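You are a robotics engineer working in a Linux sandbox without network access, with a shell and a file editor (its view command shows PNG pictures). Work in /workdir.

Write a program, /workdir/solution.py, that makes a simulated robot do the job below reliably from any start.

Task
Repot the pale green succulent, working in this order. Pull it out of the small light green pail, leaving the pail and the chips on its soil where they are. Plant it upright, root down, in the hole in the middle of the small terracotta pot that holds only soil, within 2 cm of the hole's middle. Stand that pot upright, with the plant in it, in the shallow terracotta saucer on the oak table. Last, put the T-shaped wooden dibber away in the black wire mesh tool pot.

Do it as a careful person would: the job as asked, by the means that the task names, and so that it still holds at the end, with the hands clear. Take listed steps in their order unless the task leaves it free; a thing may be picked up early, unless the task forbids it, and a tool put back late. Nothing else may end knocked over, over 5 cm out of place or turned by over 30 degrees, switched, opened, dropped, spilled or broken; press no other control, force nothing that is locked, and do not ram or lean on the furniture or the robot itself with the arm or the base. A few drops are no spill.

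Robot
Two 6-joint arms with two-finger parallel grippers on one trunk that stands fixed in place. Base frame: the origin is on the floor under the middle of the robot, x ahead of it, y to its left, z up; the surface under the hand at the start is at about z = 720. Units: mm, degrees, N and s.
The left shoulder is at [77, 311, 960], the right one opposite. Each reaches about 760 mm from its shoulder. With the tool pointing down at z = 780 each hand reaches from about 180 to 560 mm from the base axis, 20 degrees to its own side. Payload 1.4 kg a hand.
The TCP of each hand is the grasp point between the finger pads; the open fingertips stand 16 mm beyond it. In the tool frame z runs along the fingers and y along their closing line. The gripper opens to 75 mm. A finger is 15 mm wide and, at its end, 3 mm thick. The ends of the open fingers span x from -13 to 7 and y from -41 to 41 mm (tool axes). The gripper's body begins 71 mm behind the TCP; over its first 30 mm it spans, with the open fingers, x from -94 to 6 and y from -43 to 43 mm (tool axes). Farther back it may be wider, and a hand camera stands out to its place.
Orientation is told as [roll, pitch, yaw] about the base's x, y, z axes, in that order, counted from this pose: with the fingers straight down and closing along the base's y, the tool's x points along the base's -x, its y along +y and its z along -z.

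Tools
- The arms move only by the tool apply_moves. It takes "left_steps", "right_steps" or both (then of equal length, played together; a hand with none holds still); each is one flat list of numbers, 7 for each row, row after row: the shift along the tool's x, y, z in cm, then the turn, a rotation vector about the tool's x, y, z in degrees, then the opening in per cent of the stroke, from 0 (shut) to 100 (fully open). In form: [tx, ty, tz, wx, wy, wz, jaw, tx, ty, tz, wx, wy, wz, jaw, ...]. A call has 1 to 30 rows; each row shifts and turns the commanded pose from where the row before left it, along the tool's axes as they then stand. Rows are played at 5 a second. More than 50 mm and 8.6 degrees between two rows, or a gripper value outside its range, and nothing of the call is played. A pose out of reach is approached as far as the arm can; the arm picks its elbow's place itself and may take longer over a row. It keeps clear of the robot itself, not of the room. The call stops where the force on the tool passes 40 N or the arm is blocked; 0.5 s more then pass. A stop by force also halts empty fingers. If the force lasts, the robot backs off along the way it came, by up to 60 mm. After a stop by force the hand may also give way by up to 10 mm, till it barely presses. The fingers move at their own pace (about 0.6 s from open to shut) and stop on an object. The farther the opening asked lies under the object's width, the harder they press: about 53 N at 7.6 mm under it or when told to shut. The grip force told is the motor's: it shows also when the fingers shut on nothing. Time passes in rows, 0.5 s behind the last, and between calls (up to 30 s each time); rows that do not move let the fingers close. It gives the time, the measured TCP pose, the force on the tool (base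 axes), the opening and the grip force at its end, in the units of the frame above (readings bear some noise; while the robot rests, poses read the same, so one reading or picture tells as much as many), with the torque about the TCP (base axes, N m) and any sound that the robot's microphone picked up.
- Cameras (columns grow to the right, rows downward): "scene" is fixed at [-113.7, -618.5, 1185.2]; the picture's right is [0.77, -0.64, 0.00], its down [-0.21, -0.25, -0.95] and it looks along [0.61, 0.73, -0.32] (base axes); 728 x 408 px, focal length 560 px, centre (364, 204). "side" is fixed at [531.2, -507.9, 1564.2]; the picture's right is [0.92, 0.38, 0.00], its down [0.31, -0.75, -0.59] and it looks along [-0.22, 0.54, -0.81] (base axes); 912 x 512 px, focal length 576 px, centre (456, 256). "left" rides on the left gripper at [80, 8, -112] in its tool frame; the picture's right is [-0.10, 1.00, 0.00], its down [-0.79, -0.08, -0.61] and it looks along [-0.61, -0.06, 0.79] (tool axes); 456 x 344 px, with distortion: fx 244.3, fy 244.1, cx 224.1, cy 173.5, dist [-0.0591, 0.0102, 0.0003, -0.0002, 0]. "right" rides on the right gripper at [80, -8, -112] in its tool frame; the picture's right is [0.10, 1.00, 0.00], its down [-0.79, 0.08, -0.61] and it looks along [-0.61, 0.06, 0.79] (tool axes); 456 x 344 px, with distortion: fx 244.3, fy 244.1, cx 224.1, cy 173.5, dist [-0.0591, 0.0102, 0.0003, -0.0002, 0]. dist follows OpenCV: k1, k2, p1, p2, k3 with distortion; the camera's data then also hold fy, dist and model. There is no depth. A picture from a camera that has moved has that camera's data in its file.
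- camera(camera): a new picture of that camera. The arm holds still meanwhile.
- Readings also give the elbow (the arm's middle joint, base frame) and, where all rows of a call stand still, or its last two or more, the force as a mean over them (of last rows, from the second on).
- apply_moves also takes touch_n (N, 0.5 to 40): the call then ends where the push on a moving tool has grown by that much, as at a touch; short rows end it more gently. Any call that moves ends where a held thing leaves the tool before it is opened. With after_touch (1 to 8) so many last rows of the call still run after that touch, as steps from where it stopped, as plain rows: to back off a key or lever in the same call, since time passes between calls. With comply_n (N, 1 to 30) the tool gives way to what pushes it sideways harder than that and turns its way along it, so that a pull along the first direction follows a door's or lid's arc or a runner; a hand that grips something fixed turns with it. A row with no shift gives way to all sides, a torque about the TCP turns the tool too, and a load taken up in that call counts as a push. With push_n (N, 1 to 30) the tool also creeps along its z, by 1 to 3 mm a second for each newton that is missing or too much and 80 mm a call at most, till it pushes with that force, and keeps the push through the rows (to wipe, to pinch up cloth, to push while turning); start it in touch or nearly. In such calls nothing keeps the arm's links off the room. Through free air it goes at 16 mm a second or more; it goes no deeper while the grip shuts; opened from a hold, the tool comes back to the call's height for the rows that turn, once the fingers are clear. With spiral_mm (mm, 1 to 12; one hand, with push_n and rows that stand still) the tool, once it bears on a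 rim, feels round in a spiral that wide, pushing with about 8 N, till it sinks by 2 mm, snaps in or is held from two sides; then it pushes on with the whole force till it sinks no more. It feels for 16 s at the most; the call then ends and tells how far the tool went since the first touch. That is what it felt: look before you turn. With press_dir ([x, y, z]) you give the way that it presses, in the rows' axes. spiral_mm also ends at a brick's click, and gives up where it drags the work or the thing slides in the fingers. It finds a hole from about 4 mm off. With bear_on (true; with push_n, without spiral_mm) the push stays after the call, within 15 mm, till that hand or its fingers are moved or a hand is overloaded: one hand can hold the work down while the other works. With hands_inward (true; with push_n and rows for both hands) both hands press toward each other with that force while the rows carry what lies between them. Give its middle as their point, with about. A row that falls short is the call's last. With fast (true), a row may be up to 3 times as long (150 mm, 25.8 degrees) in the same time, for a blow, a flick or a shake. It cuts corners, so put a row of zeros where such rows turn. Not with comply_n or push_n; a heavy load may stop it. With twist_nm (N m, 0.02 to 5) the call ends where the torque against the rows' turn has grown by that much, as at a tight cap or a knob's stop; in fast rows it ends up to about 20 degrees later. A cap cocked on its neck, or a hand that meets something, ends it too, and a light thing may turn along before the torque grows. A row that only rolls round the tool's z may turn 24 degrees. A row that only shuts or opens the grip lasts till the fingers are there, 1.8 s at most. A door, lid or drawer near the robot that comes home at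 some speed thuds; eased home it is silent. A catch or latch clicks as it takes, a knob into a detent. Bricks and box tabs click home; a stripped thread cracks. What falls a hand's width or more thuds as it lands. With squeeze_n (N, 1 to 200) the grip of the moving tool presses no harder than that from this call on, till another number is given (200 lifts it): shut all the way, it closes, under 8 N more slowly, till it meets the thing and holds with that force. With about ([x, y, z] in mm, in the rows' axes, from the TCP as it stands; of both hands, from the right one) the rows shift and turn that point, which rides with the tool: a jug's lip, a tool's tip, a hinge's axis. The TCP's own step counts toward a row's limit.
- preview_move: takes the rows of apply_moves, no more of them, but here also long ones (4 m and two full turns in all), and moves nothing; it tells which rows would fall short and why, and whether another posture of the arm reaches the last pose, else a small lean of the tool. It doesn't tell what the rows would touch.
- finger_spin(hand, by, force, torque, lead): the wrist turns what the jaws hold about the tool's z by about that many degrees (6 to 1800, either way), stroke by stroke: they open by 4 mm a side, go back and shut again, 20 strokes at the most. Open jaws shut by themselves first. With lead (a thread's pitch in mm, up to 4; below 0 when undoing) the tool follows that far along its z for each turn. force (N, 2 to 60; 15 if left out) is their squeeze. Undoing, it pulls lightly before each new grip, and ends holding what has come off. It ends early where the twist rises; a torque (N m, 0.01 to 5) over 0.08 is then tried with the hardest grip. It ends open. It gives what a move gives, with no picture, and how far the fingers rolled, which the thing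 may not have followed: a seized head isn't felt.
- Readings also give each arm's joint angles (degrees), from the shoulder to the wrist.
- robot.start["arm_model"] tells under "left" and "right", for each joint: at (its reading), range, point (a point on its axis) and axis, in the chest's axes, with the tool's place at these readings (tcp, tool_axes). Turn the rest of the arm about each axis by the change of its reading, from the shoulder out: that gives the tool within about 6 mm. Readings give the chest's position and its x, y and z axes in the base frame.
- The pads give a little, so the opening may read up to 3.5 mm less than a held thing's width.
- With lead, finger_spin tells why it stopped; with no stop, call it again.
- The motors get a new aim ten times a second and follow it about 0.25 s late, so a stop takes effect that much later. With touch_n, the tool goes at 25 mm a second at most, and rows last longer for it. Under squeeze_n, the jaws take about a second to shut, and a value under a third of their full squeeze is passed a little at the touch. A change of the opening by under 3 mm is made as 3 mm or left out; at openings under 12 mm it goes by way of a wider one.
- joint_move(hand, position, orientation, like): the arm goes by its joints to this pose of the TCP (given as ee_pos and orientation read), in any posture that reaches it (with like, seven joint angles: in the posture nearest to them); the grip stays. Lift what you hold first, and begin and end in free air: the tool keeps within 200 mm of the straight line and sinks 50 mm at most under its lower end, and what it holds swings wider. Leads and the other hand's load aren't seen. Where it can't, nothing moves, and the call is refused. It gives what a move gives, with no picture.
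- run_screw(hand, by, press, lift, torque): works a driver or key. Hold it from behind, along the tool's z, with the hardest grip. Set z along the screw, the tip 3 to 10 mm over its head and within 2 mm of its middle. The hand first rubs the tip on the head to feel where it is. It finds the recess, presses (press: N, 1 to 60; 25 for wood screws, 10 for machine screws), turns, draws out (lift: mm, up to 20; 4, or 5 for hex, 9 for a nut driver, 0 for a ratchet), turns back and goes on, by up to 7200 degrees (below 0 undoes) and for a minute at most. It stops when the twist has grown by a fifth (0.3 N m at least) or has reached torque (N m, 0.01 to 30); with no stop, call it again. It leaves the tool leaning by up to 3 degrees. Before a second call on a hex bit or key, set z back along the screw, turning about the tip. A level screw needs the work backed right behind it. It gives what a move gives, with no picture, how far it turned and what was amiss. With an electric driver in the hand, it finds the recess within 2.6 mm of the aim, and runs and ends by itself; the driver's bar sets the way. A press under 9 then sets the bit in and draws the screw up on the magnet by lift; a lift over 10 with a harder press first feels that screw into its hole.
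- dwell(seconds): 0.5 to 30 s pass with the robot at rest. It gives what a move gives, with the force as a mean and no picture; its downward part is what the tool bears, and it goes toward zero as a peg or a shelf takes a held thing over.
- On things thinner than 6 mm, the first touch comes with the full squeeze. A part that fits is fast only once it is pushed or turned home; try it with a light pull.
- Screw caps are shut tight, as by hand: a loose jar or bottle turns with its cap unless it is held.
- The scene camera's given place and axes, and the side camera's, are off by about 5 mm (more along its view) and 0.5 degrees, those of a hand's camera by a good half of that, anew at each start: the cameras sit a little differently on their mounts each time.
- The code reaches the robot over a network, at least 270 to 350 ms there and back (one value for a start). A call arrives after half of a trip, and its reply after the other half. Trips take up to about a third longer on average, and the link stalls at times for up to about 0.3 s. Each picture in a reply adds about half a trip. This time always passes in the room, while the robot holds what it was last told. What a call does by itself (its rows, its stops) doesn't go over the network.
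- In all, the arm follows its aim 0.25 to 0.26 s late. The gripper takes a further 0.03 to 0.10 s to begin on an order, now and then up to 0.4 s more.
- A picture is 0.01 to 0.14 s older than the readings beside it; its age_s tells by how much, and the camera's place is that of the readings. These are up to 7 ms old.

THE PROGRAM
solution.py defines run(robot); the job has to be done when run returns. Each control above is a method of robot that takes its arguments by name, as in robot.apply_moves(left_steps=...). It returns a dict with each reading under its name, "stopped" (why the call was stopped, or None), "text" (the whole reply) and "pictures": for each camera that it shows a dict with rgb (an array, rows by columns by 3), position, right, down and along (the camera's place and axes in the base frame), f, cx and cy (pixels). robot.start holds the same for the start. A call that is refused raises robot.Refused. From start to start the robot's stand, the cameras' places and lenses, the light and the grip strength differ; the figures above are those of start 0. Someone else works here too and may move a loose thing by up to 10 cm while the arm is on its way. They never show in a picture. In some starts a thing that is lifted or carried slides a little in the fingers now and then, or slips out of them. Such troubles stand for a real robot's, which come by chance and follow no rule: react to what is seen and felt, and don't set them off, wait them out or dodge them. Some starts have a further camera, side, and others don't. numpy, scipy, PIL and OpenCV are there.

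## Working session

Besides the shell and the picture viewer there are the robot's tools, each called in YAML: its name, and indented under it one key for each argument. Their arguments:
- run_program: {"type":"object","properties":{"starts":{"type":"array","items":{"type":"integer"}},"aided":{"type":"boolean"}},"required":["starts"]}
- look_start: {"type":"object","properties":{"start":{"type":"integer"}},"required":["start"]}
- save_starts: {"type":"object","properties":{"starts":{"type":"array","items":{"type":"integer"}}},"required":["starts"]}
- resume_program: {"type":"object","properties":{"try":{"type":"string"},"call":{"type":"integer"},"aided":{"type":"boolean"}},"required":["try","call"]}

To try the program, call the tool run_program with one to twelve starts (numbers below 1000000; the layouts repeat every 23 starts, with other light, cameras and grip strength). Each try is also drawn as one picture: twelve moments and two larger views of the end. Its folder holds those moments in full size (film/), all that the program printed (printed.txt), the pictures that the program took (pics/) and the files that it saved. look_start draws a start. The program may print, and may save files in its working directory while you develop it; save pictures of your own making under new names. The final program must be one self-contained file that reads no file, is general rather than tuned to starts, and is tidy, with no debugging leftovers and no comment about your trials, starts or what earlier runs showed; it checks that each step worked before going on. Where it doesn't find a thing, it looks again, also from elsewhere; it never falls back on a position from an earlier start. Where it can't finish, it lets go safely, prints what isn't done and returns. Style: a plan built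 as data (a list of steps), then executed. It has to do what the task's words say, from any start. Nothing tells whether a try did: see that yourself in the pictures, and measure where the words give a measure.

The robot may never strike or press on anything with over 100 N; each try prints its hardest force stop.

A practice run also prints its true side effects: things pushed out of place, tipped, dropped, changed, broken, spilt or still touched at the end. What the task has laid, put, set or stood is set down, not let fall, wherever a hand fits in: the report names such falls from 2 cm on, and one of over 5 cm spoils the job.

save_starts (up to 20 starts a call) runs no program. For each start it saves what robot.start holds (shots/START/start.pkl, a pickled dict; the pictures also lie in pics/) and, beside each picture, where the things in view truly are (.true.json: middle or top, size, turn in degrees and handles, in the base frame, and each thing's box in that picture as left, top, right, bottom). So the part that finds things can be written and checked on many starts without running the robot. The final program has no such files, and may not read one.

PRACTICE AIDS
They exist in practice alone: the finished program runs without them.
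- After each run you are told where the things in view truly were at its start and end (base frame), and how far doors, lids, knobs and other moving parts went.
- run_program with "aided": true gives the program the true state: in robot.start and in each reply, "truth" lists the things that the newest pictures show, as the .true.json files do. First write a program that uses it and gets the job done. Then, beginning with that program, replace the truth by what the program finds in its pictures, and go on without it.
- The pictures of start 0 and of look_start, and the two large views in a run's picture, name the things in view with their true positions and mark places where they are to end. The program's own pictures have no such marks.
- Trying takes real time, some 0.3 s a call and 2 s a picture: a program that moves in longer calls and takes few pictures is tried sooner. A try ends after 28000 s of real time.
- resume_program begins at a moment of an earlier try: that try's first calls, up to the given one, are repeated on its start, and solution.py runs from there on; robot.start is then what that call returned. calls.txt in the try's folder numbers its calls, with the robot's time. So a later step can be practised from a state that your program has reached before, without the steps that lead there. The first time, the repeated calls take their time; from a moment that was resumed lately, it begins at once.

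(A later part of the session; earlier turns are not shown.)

run_program:
  starts: [100,101,102,103,104,105,106,107,108,109]

```text
start 100: the program ran to its end; ended at 270 s after 136 calls; force stops 0; side effects: none; picture: runs/053_start100/film.png
truly, at the start (base frame, mm): green pail middle [500.0, 200.0, 752.0], turned -90.0 degrees; pale green succulent middle [497.0, 199.0, 773.0], turned -90.0 degrees; planting hole in the small terracotta pot top [350.0, 0.0, 749.0], turned -90.0 degrees; small terracotta pot middle [350.0, 0.0, 753.0], turned -90.0 degrees; plant saucer middle [290.0, -160.0, 734.0], turned -90.0 degrees; wooden dibber middle [430.0, -127.0, 726.0], turned -90.0 degrees; wire mesh tool pot middle [520.0, -200.0, 769.0], turned -90.0 degrees; round terracotta planter middle [574.0, 17.0, 795.0], turned -90.0 degrees; white planted pot middle [477.0, 108.0, 784.0], turned -90.0 degrees; leaf brush middle [445.0, -360.0, 725.0], turned -87.0 degrees; dry leaf middle [589.0, -110.0, 722.0], turned -54.0 degrees; lime succulent middle [639.0, 617.0, 893.0], turned -90.0 degrees; bare-root green succulent middle [496.0, -399.0, 727.0], turned -85.0 degrees; black glazed pot middle [640.0, 620.0, 866.0], turned -90.0 degrees; blue-grey succulent middle [701.0, -158.0, 781.0], turned -90.0 degrees
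truly, at the end (base frame, mm): green pail middle [498.0, 199.0, 752.0], turned -91.0 degrees; pale green succulent middle [282.0, -168.0, 788.0], turned -179.0 degrees; planting hole in the small terracotta pot top [283.0, -164.0, 757.0], turned -106.0 degrees; small terracotta pot middle [283.0, -164.0, 761.0], turned -106.0 degrees; plant saucer middle [290.0, -160.0, 734.0], turned -90.0 degrees; wooden dibber middle [522.0, -193.0, 781.0], turned 12.0 degrees; wire mesh tool pot middle [520.0, -200.0, 769.0], turned -90.0 degrees; leaf brush middle [445.0, -360.0, 725.0], turned -87.0 degrees; bare-root green succulent middle [496.0, -399.0, 727.0], turned -85.0 degrees; red-edged succulent middle [586.0, 203.0, 809.0], turned -90.0 degrees; white planted pot middle [477.0, 108.0, 784.0], turned -90.0 degrees; frilled terracotta pot middle [591.0, 202.0, 767.0], turned -90.0 degrees; bare-root red-tipped succulent middle [591.0, -418.0, 729.0], turned 59.0 degrees; pebble middle [637.0, 207.0, 800.0], turned -165.0 degrees; bark chip middle [628.0, 176.0, 799.0], turned 155.0 degrees; pebble middle [635.0, 183.0, 800.0], turned 175.0 degrees
The job is done.

start 101: the program ran to its end; ended at 273 s after 139 calls; force stops 0; side effects: none; picture: runs/053_start101/film.png
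truly, at the start (base frame, mm): green pail middle [550.0, 200.0, 752.0], turned -90.0 degrees; pale green succulent middle [547.0, 199.0, 773.0], turned -90.0 degrees; planting hole in the small terracotta pot top [400.0, 0.0, 749.0], turned -90.0 degrees; small terracotta pot middle [400.0, 0.0, 753.0], turned -90.0 degrees; plant saucer middle [340.0, -160.0, 734.0], turned -90.0 degrees; wooden dibber middle [480.0, -127.0, 726.0], turned -90.0 degrees; wire mesh tool pot middle [570.0, -200.0, 769.0], turned -90.0 degrees; white planted pot middle [527.0, 108.0, 784.0], turned -90.0 degrees
truly, at the end (base frame, mm): green pail middle [548.0, 199.0, 752.0], turned -93.0 degrees; pale green succulent middle [331.0, -167.0, 788.0], turned -170.0 degrees; planting hole in the small terracotta pot top [332.0, -163.0, 757.0], turned -103.0 degrees; small terracotta pot middle [332.0, -163.0, 761.0], turned -103.0 degrees; plant saucer middle [340.0, -160.0, 734.0], turned -90.0 degrees; wooden dibber middle [574.0, -198.0, 781.0], turned 5.0 degrees; wire mesh tool pot middle [570.0, -200.0, 769.0], turned -90.0 degrees; leaf brush middle [495.0, -360.0, 725.0], turned -87.0 degrees; bare-root green succulent middle [546.0, -399.0, 727.0], turned -85.0 degrees; white planted pot middle [527.0, 108.0, 784.0], turned -90.0 degrees; red-edged succulent middle [636.0, 203.0, 809.0], turned -90.0 degrees
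The job is done.

start 102: the program ran to its end; ended at 255 s after 133 calls; force stops 0; side effects: none; picture: runs/053_start102/film.png
truly, at the start (base frame, mm): green pail middle [500.0, 150.0, 752.0], turned -90.0 degrees; pale green succulent middle [497.0, 149.0, 773.0], turned -90.0 degrees; planting hole in the small terracotta pot top [350.0, -50.0, 749.0], turned -90.0 degrees; small terracotta pot middle [350.0, -50.0, 753.0], turned -90.0 degrees; plant saucer middle [290.0, -210.0, 734.0], turned -90.0 degrees; wooden dibber middle [430.0, -177.0, 726.0], turned -90.0 degrees; wire mesh tool pot middle [520.0, -250.0, 769.0], turned -90.0 degrees; white planted pot middle [477.0, 58.0, 784.0], turned -90.0 degrees; round terracotta planter middle [573.0, -33.0, 795.0], turned -90.0 degrees; black glazed pot middle [640.0, 570.0, 866.0], turned -90.0 degrees; dry leaf middle [589.0, -160.0, 722.0], turned -54.0 degrees; leaf brush middle [445.0, -410.0, 725.0], turned -87.0 degrees; coir tuft middle [515.0, 174.0, 771.0], turned 173.0 degrees; pebble middle [551.0, 180.0, 801.0], turned -119.0 degrees; pebble middle [584.0, 199.0, 800.0], turned -168.0 degrees; bare-root green succulent middle [496.0, -449.0, 727.0], turned -85.0 degrees
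truly, at the end (base frame, mm): green pail middle [498.0, 150.0, 752.0], turned -93.0 degrees; pale green succulent middle [279.0, -218.0, 788.0], turned 173.0 degrees; planting hole in the small terracotta pot top [281.0, -215.0, 757.0], turned -109.0 degrees; small terracotta pot middle [281.0, -215.0, 761.0], turned -109.0 degrees; plant saucer middle [290.0, -210.0, 734.0], turned -90.0 degrees; wooden dibber middle [525.0, -251.0, 781.0], turned -8.0 degrees; wire mesh tool pot middle [521.0, -250.0, 769.0], turned -90.0 degrees; leaf brush middle [445.0, -410.0, 725.0], turned -87.0 degrees; bare-root green succulent middle [496.0, -449.0, 727.0], turned -85.0 degrees; coir tuft middle [515.0, 173.0, 771.0], turned 171.0 degrees; pebble middle [551.0, 180.0, 801.0], turned -119.0 degrees; pebble middle [584.0, 199.0, 800.0], turned -168.0 degrees; red-edged succulent middle [586.0, 153.0, 809.0], turned -90.0 degrees; leaf cutting middle [479.0, -550.0, 723.0], turned -73.0 degrees; white planted pot middle [477.0, 58.0, 784.0], turned -90.0 degrees; frilled terracotta pot middle [591.0, 152.0, 767.0], turned -90.0 degrees
The job is done.

start 103: the program ran to its end; ended at 270 s after 138 calls; force stops 0; side effects: none; picture: runs/053_start103/film.png
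truly, at the start (base frame, mm): green pail middle [500.0, 200.0, 752.0], turned -90.0 degrees; pale green succulent middle [497.0, 199.0, 773.0], turned -90.0 degrees; planting hole in the small terracotta pot top [350.0, 0.0, 749.0], turned -90.0 degrees; small terracotta pot middle [350.0, 0.0, 753.0], turned -90.0 degrees; plant saucer middle [290.0, -160.0, 734.0], turned -90.0 degrees; wooden dibber middle [430.0, -127.0, 726.0], turned -90.0 degrees; wire mesh tool pot middle [520.0, -200.0, 769.0], turned -90.0 degrees; leaf brush middle [445.0, -360.0, 725.0], turned -87.0 degrees; round terracotta planter middle [574.0, 17.0, 795.0], turned -90.0 degrees; white planted pot middle [477.0, 108.0, 784.0], turned -90.0 degrees; dry leaf middle [589.0, -110.0, 722.0], turned -54.0 degrees; bare-root green succulent middle [496.0, -399.0, 727.0], turned -85.0 degrees; coir tuft middle [515.0, 224.0, 771.0], turned 173.0 degrees; lime succulent middle [639.0, 617.0, 893.0], turned -90.0 degrees; black glazed pot middle [640.0, 620.0, 866.0], turned -90.0 degrees; dry leaf middle [631.0, -231.0, 722.0], turned 56.0 degrees
truly, at the end (base frame, mm): green pail middle [499.0, 199.0, 752.0], turned -93.0 degrees; pale green succulent middle [282.0, -169.0, 788.0], turned 179.0 degrees; planting hole in the small terracotta pot top [283.0, -165.0, 757.0], turned -106.0 degrees; small terracotta pot middle [283.0, -165.0, 761.0], turned -106.0 degrees; plant saucer middle [290.0, -160.0, 734.0], turned -90.0 degrees; wooden dibber middle [525.0, -200.0, 781.0], turned 11.0 degrees; wire mesh tool pot middle [520.0, -200.0, 769.0], turned -90.0 degrees; leaf brush middle [445.0, -360.0, 725.0], turned -87.0 degrees; coir tuft middle [516.0, 221.0, 771.0], turned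 167.0 degrees; bare-root green succulent middle [496.0, -399.0, 727.0], turned -85.0 degrees; red-edged succulent middle [586.0, 203.0, 809.0], turned -90.0 degrees; white planted pot middle [477.0, 108.0, 784.0], turned -90.0 degrees; frilled terracotta pot middle [591.0, 202.0, 767.0], turned -90.0 degrees; bare-root red-tipped succulent middle [591.0, -418.0, 729.0], turned 59.0 degrees; pebble middle [637.0, 207.0, 800.0], turned -165.0 degrees; bark chip middle [628.0, 176.0, 799.0], turned 155.0 degrees
The job is done.

start 104: the program ran to its end; ended at 269 s after 136 calls; force stops 0; side effects: none; picture: runs/053_start104/film.png
truly, at the start (base frame, mm): green pail middle [500.0, 150.0, 752.0], turned -90.0 degrees; pale green succulent middle [497.0, 149.0, 773.0], turned -90.0 degrees; planting hole in the small terracotta pot top [350.0, -50.0, 749.0], turned -90.0 degrees; small terracotta pot middle [350.0, -50.0, 753.0], turned -90.0 degrees; plant saucer middle [290.0, -210.0, 734.0], turned -90.0 degrees; wooden dibber middle [430.0, -177.0, 726.0], turned -90.0 degrees; wire mesh tool pot middle [520.0, -250.0, 769.0], turned -90.0 degrees; white planted pot middle [477.0, 58.0, 784.0], turned -90.0 degrees; round terracotta planter middle [573.0, -33.0, 795.0], turned -90.0 degrees; lime succulent middle [639.0, 567.0, 893.0], turned -90.0 degrees; dry leaf middle [589.0, -160.0, 722.0], turned -54.0 degrees; black glazed pot middle [640.0, 570.0, 866.0], turned -90.0 degrees; leaf brush middle [445.0, -410.0, 725.0], turned -87.0 degrees; bare-root green succulent middle [496.0, -449.0, 727.0], turned -85.0 degrees
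truly, at the end (base frame, mm): green pail middle [499.0, 149.0, 752.0], turned -91.0 degrees; pale green succulent middle [280.0, -216.0, 789.0], turned 171.0 degrees; planting hole in the small terracotta pot top [283.0, -213.0, 757.0], turned -108.0 degrees; small terracotta pot middle [283.0, -213.0, 761.0], turned -108.0 degrees; plant saucer middle [290.0, -210.0, 734.0], turned -90.0 degrees; wooden dibber middle [524.0, -251.0, 781.0], turned -4.0 degrees; wire mesh tool pot middle [520.0, -250.0, 769.0], turned -90.0 degrees; leaf brush middle [445.0, -410.0, 725.0], turned -87.0 degrees; bare-root green succulent middle [496.0, -449.0, 727.0], turned -85.0 degrees; red-edged succulent middle [586.0, 153.0, 809.0], turned -90.0 degrees; leaf cutting middle [479.0, -550.0, 723.0], turned -73.0 degrees; white planted pot middle [477.0, 58.0, 784.0], turned -90.0 degrees; frilled terracotta pot middle [591.0, 152.0, 767.0], turned -90.0 degrees; bare-root red-tipped succulent middle [591.0, -468.0, 729.0], turned 59.0 degrees; lime succulent middle [639.0, 567.0, 893.0], turned -90.0 degrees; pebble middle [637.0, 157.0, 800.0], turned -165.0 degrees
The job is done.

start 105: the program ran to its end; ended at 275 s after 136 calls; force stops 0; side effects: none; picture: runs/053_start105/film.png
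truly, at the start (base frame, mm): green pail middle [500.0, 200.0, 752.0], turned -90.0 degrees; pale green succulent middle [497.0, 199.0, 773.0], turned -90.0 degrees; planting hole in the small terracotta pot top [350.0, 0.0, 749.0], turned -90.0 degrees; small terracotta pot middle [350.0, 0.0, 753.0], turned -90.0 degrees; plant saucer middle [290.0, -160.0, 734.0], turned -90.0 degrees; wooden dibber middle [430.0, -127.0, 726.0], turned -90.0 degrees; wire mesh tool pot middle [520.0, -200.0, 769.0], turned -90.0 degrees; white planted pot middle [477.0, 108.0, 784.0], turned -90.0 degrees; round terracotta planter middle [574.0, 17.0, 795.0], turned -90.0 degrees; coir tuft middle [515.0, 224.0, 771.0], turned 173.0 degrees; lime succulent middle [639.0, 617.0, 893.0], turned -90.0 degrees; black glazed pot middle [640.0, 620.0, 866.0], turned -90.0 degrees; dry leaf middle [589.0, -110.0, 722.0], turned -54.0 degrees; leaf brush middle [445.0, -360.0, 725.0], turned -87.0 degrees
truly, at the end (base frame, mm): green pail middle [498.0, 199.0, 752.0], turned -93.0 degrees; pale green succulent middle [277.0, -169.0, 788.0], turned -179.0 degrees; planting hole in the small terracotta pot top [278.0, -166.0, 757.0], turned -105.0 degrees; small terracotta pot middle [278.0, -166.0, 761.0], turned -105.0 degrees; plant saucer middle [290.0, -160.0, 734.0], turned -90.0 degrees; wooden dibber middle [524.0, -196.0, 781.0], turned 8.0 degrees; wire mesh tool pot middle [520.0, -200.0, 769.0], turned -90.0 degrees; leaf brush middle [445.0, -360.0, 725.0], turned -87.0 degrees; coir tuft middle [515.0, 223.0, 771.0], turned 174.0 degrees; bare-root green succulent middle [496.0, -399.0, 727.0], turned -85.0 degrees; red-edged succulent middle [586.0, 203.0, 809.0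], turned -90.0 degrees; white planted pot middle [477.0, 108.0, 784.0], turned -90.0 degrees; frilled terracotta pot middle [591.0, 202.0, 767.0], turned -90.0 degrees; bare-root red-tipped succulent middle [591.0, -418.0, 729.0], turned 59.0 degrees; pebble middle [637.0, 207.0, 800.0], turned -165.0 degrees; bark chip middle [628.0, 176.0, 799.0], turned 155.0 degrees
The job is done.

start 106: the program ran to its end; ended at 269 s after 138 calls; force stops 0; side effects: none; picture: runs/053_start106/film.png
truly, at the start (base frame, mm): green pail middle [500.0, 150.0, 752.0], turned -90.0 degrees; pale green succulent middle [497.0, 149.0, 773.0], turned -90.0 degrees; planting hole in the small terracotta pot top [350.0, -50.0, 749.0], turned -90.0 degrees; small terracotta pot middle [350.0, -50.0, 753.0], turned -90.0 degrees; plant saucer middle [290.0, -210.0, 734.0], turned -90.0 degrees; wooden dibber middle [430.0, -177.0, 726.0], turned -90.0 degrees; wire mesh tool pot middle [520.0, -250.0, 769.0], turned -90.0 degrees; white planted pot middle [477.0, 58.0, 784.0], turned -90.0 degrees; round terracotta planter middle [573.0, -33.0, 795.0], turned -90.0 degrees; dry leaf middle [589.0, -160.0, 722.0], turned -54.0 degrees; coir tuft middle [515.0, 174.0, 771.0], turned 173.0 degrees; leaf brush middle [445.0, -410.0, 725.0], turned -87.0 degrees; pebble middle [551.0, 180.0, 801.0], turned -119.0 degrees; pebble middle [584.0, 199.0, 800.0], turned -168.0 degrees; red-edged succulent middle [586.0, 153.0, 809.0], turned -90.0 degrees
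truly, at the end (base frame, mm): green pail middle [500.0, 149.0, 752.0], turned -91.0 degrees; pale green succulent middle [280.0, -217.0, 788.0], turned 169.0 degrees; planting hole in the small terracotta pot top [282.0, -214.0, 757.0], turned -108.0 degrees; small terracotta pot middle [282.0, -214.0, 761.0], turned -108.0 degrees; plant saucer middle [290.0, -210.0, 734.0], turned -90.0 degrees; wooden dibber middle [524.0, -248.0, 781.0], turned 2.0 degrees; wire mesh tool pot middle [520.0, -250.0, 769.0], turned -90.0 degrees; leaf brush middle [445.0, -410.0, 725.0], turned -87.0 degrees; bare-root green succulent middle [496.0, -449.0, 727.0], turned -85.0 degrees; coir tuft middle [515.0, 173.0, 771.0], turned 174.0 degrees; pebble middle [551.0, 180.0, 801.0], turned -119.0 degrees; pebble middle [584.0, 199.0, 800.0], turned -168.0 degrees; red-edged succulent middle [586.0, 153.0, 809.0], turned -90.0 degrees; leaf cutting middle [479.0, -550.0, 723.0], turned -73.0 degrees; white planted pot middle [477.0, 58.0, 784.0], turned -90.0 degrees; frilled terracotta pot middle [591.0, 152.0, 767.0], turned -90.0 degrees
The job is done.

start 107: the program ran to its end; ended at 268 s after 137 calls; force stops 0; side effects: none; picture: runs/053_start107/film.png
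truly, at the start (base frame, mm): green pail middle [500.0, 200.0, 752.0], turned -90.0 degrees; pale green succulent middle [497.0, 199.0, 773.0], turned -90.0 degrees; planting hole in the small terracotta pot top [350.0, 0.0, 749.0], turned -90.0 degrees; small terracotta pot middle [350.0, 0.0, 753.0], turned -90.0 degrees; plant saucer middle [290.0, -160.0, 734.0], turned -90.0 degrees; wooden dibber middle [430.0, -127.0, 726.0], turned -90.0 degrees; wire mesh tool pot middle [520.0, -200.0, 769.0], turned -90.0 degrees; white planted pot middle [477.0, 108.0, 784.0], turned -90.0 degrees; round terracotta planter middle [574.0, 17.0, 795.0], turned -90.0 degrees; coir tuft middle [515.0, 224.0, 771.0], turned 173.0 degrees; pebble middle [551.0, 230.0, 801.0], turned -119.0 degrees; lime succulent middle [639.0, 617.0, 893.0], turned -90.0 degrees; black glazed pot middle [640.0, 620.0, 866.0], turned -90.0 degrees; pebble middle [584.0, 249.0, 800.0], turned -168.0 degrees; dry leaf middle [589.0, -110.0, 722.0], turned -54.0 degrees; leaf brush middle [445.0, -360.0, 725.0], turned -87.0 degrees
truly, at the end (base frame, mm): green pail middle [498.0, 199.0, 752.0], turned -93.0 degrees; pale green succulent middle [284.0, -168.0, 788.0], turned 178.0 degrees; planting hole in the small terracotta pot top [286.0, -164.0, 757.0], turned -107.0 degrees; small terracotta pot middle [286.0, -164.0, 761.0], turned -107.0 degrees; plant saucer middle [290.0, -160.0, 734.0], turned -90.0 degrees; wooden dibber middle [523.0, -195.0, 781.0], turned 11.0 degrees; wire mesh tool pot middle [520.0, -200.0, 769.0], turned -90.0 degrees; leaf brush middle [445.0, -360.0, 725.0], turned -87.0 degrees; bare-root green succulent middle [496.0, -399.0, 727.0], turned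 -85.0 degrees; coir tuft middle [516.0, 222.0, 771.0], turned 172.0 degrees; pebble middle [551.0, 230.0, 801.0], turned -119.0 degrees; pebble middle [584.0, 249.0, 800.0], turned -168.0 degrees; leaf cutting middle [479.0, -500.0, 723.0], turned -73.0 degrees; red-edged succulent middle [586.0, 203.0, 809.0], turned -90.0 degrees; white planted pot middle [477.0, 108.0, 784.0], turned -90.0 degrees; frilled terracotta pot middle [591.0, 202.0, 767.0], turned -90.0 degrees
The job is done.

start 108: the program ran to its end; ended at 267 s after 138 calls; force stops 0; side effects: none; picture: runs/053_start108/film.png
truly, at the start (base frame, mm): green pail middle [500.0, 150.0, 752.0], turned -90.0 degrees; pale green succulent middle [497.0, 149.0, 773.0], turned -90.0 degrees; planting hole in the small terracotta pot top [350.0, -50.0, 749.0], turned -90.0 degrees; small terracotta pot middle [350.0, -50.0, 753.0], turned -90.0 degrees; plant saucer middle [290.0, -210.0, 734.0], turned -90.0 degrees; wooden dibber middle [430.0, -177.0, 726.0], turned -90.0 degrees; wire mesh tool pot middle [520.0, -250.0, 769.0], turned -90.0 degrees; white planted pot middle [477.0, 58.0, 784.0], turned -90.0 degrees; round terracotta planter middle [573.0, -33.0, 795.0], turned -90.0 degrees; dry leaf middle [589.0, -160.0, 722.0], turned -54.0 degrees; leaf brush middle [445.0, -410.0, 725.0], turned -87.0 degrees; coir tuft middle [515.0, 174.0, 771.0], turned 173.0 degrees; pebble middle [551.0, 180.0, 801.0], turned -119.0 degrees; bare-root green succulent middle [496.0, -449.0, 727.0], turned -85.0 degrees
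truly, at the end (base frame, mm): green pail middle [498.0, 149.0, 752.0], turned -92.0 degrees; pale green succulent middle [282.0, -216.0, 788.0], turned 171.0 degrees; planting hole in the small terracotta pot top [284.0, -212.0, 757.0], turned -110.0 degrees; small terracotta pot middle [284.0, -212.0, 761.0], turned -110.0 degrees; plant saucer middle [290.0, -210.0, 734.0], turned -90.0 degrees; wooden dibber middle [524.0, -251.0, 781.0], turned -1.0 degrees; wire mesh tool pot middle [520.0, -250.0, 769.0], turned -90.0 degrees; leaf brush middle [445.0, -410.0, 725.0], turned -87.0 degrees; bare-root green succulent middle [496.0, -449.0, 727.0], turned -85.0 degrees; coir tuft middle [515.0, 173.0, 771.0], turned 172.0 degrees; pebble middle [551.0, 180.0, 801.0], turned -119.0 degrees; red-edged succulent middle [586.0, 153.0, 809.0], turned -90.0 degrees; leaf cutting middle [479.0, -550.0, 723.0], turned -73.0 degrees; white planted pot middle [477.0, 58.0, 784.0], turned -90.0 degrees; bare-root red-tipped succulent middle [591.0, -468.0, 729.0], turned 59.0 degrees; frilled terracotta pot middle [591.0, 152.0, 767.0], turned -90.0 degrees
The job is done.

start 109: the program ran to its end; ended at 274 s after 138 calls; force stops 0; side effects: none; picture: runs/053_start109/film.png
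truly, at the start (base frame, mm): green pail middle [500.0, 200.0, 752.0], turned -90.0 degrees; pale green succulent middle [497.0, 199.0, 773.0], turned -90.0 degrees; planting hole in the small terracotta pot top [350.0, 0.0, 749.0], turned -90.0 degrees; small terracotta pot middle [350.0, 0.0, 753.0], turned -90.0 degrees; plant saucer middle [290.0, -160.0, 734.0], turned -90.0 degrees; wooden dibber middle [430.0, -127.0, 726.0], turned -90.0 degrees; wire mesh tool pot middle [520.0, -200.0, 769.0], turned -90.0 degrees; leaf brush middle [445.0, -360.0, 725.0], turned -87.0 degrees; round terracotta planter middle [574.0, 17.0, 795.0], turned -90.0 degrees; white planted pot middle [477.0, 108.0, 784.0], turned -90.0 degrees; dry leaf middle [589.0, -110.0, 722.0], turned -54.0 degrees; bare-root green succulent middle [496.0, -399.0, 727.0], turned -85.0 degrees; lime succulent middle [639.0, 617.0, 893.0], turned -90.0 degrees; black glazed pot middle [640.0, 620.0, 866.0], turned -90.0 degrees
truly, at the end (base frame, mm): green pail middle [498.0, 200.0, 752.0], turned -91.0 degrees; pale green succulent middle [280.0, -168.0, 787.0], turned -179.0 degrees; planting hole in the small terracotta pot top [282.0, -164.0, 757.0], turned -105.0 degrees; small terracotta pot middle [282.0, -164.0, 761.0], turned -105.0 degrees; plant saucer middle [290.0, -160.0, 734.0], turned -90.0 degrees; wooden dibber middle [524.0, -198.0, 781.0], turned 12.0 degrees; wire mesh tool pot middle [520.0, -200.0, 769.0], turned -90.0 degrees; leaf brush middle [445.0, -360.0, 725.0], turned -87.0 degrees; bare-root green succulent middle [496.0, -399.0, 727.0], turned -85.0 degrees; red-edged succulent middle [586.0, 203.0, 809.0], turned -90.0 degrees; white planted pot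 middle [477.0, 108.0, 784.0], turned -90.0 degrees; frilled terracotta pot middle [591.0, 202.0, 767.0], turned -90.0 degrees; bare-root red-tipped succulent middle [591.0, -418.0, 729.0], turned 59.0 degrees; pebble middle [637.0, 207.0, 800.0], turned -165.0 degrees; bark chip middle [628.0, 176.0, 799.0], turned 155.0 degrees; pebble middle [635.0, 183.0, 800.0], turned 175.0 degrees
The job is done.
```

```bash
cd /workdir
ls runs/053_start105 runs/053_start105/film | head -40 | tr '\n' ' '; python -c "
from PIL import Image;print(Image.open('runs/053_start105/film.png').size)"
```

```text
runs/053_start105: calls.txt film film.png pics printed.txt solution.py  runs/053_start105/film: 00_0s.png 01_19s.png 02_30s.png 03_50s.png 04_84s.png 05_110s.png 06_123s.png 07_150s.png 08_178s.png 09_213s.png 10_238s.png 11_275s.png (1280, 1000)
```

View /workdir/runs/053_start105/film.png

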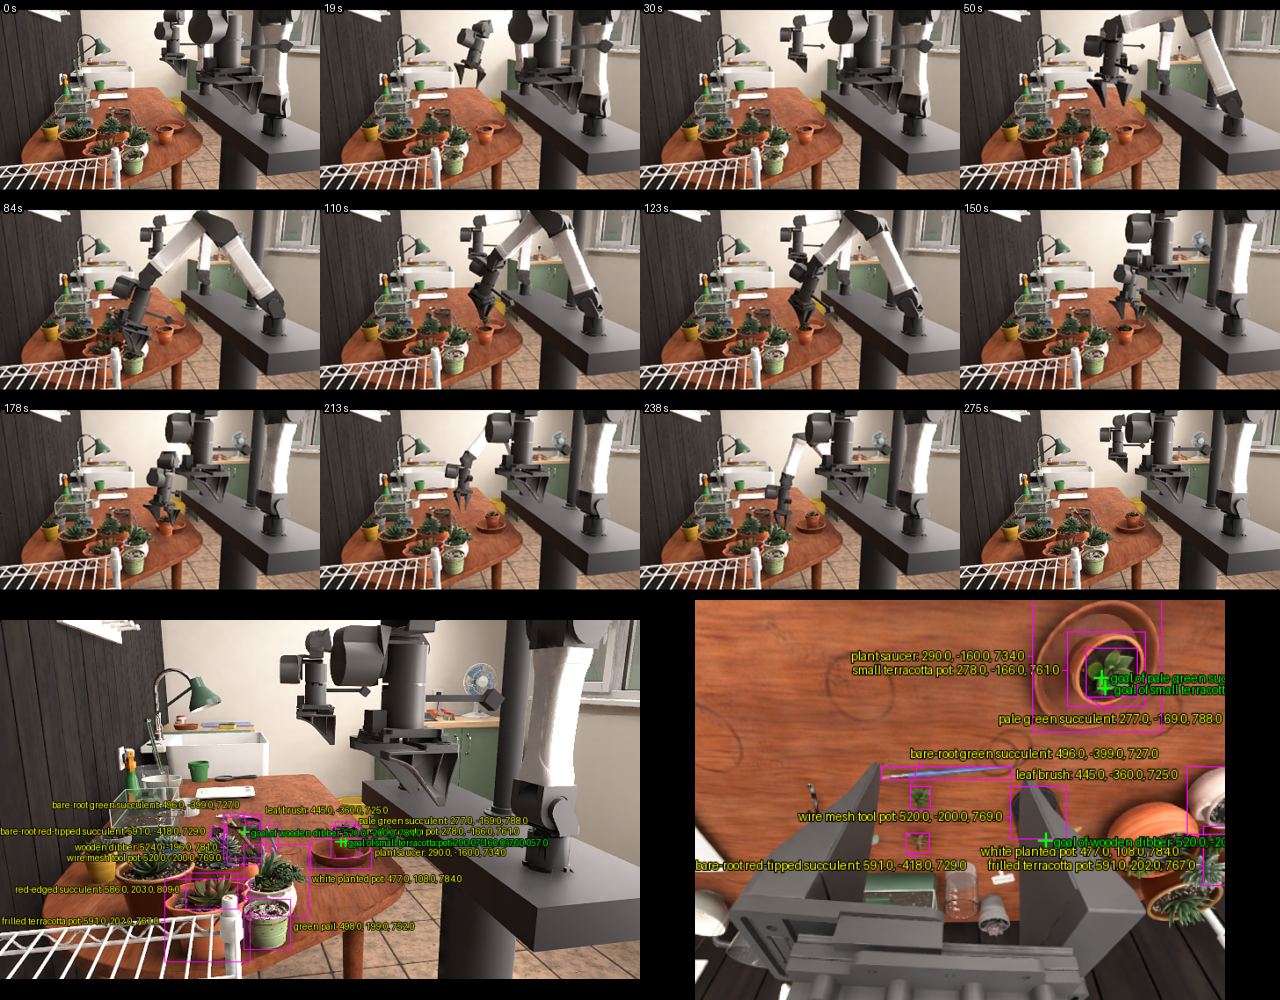

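```bash
cd /workdir && ls runs/053_start105/pics | tail -12 | tr '\n' ' '; python - <<'E'
import glob,cv2,numpy as np
rows=[]
for k,name in ((-4,'a'),(-1,'b')): pass
A=[];B=[]
for d in sorted(glob.glob('/workdir/runs/053_start*')):
    f=sorted(glob.glob(d+'/pics/*right*.png')) or sorted(glob.glob(d+'/pics/*right*.jpg'))
    im=cv2.imread(f[-1]); im=cv2.resize(im[0:250,60:456],None,fx=.8,fy=.8,interpolation=cv2.INTER_AREA); cv2.putText(im,d[-3:],(4,16),0,.55,(0,255,255),2); B.append(im)
B+=[np.zeros_like(B[0])]*2
cv2.imwrite('/workdir/tmp/m2.png',np.vstack([np.hstack(B[i:i+4]) for i in (0,4,8)]))
E
```

```text
126_right.json 126_right.png 129_right.json 129_right.png 144_right.json 144_right.png 156_right.json 156_right.png 159_right.json 159_right.png 164_right.json 164_right.png 
```

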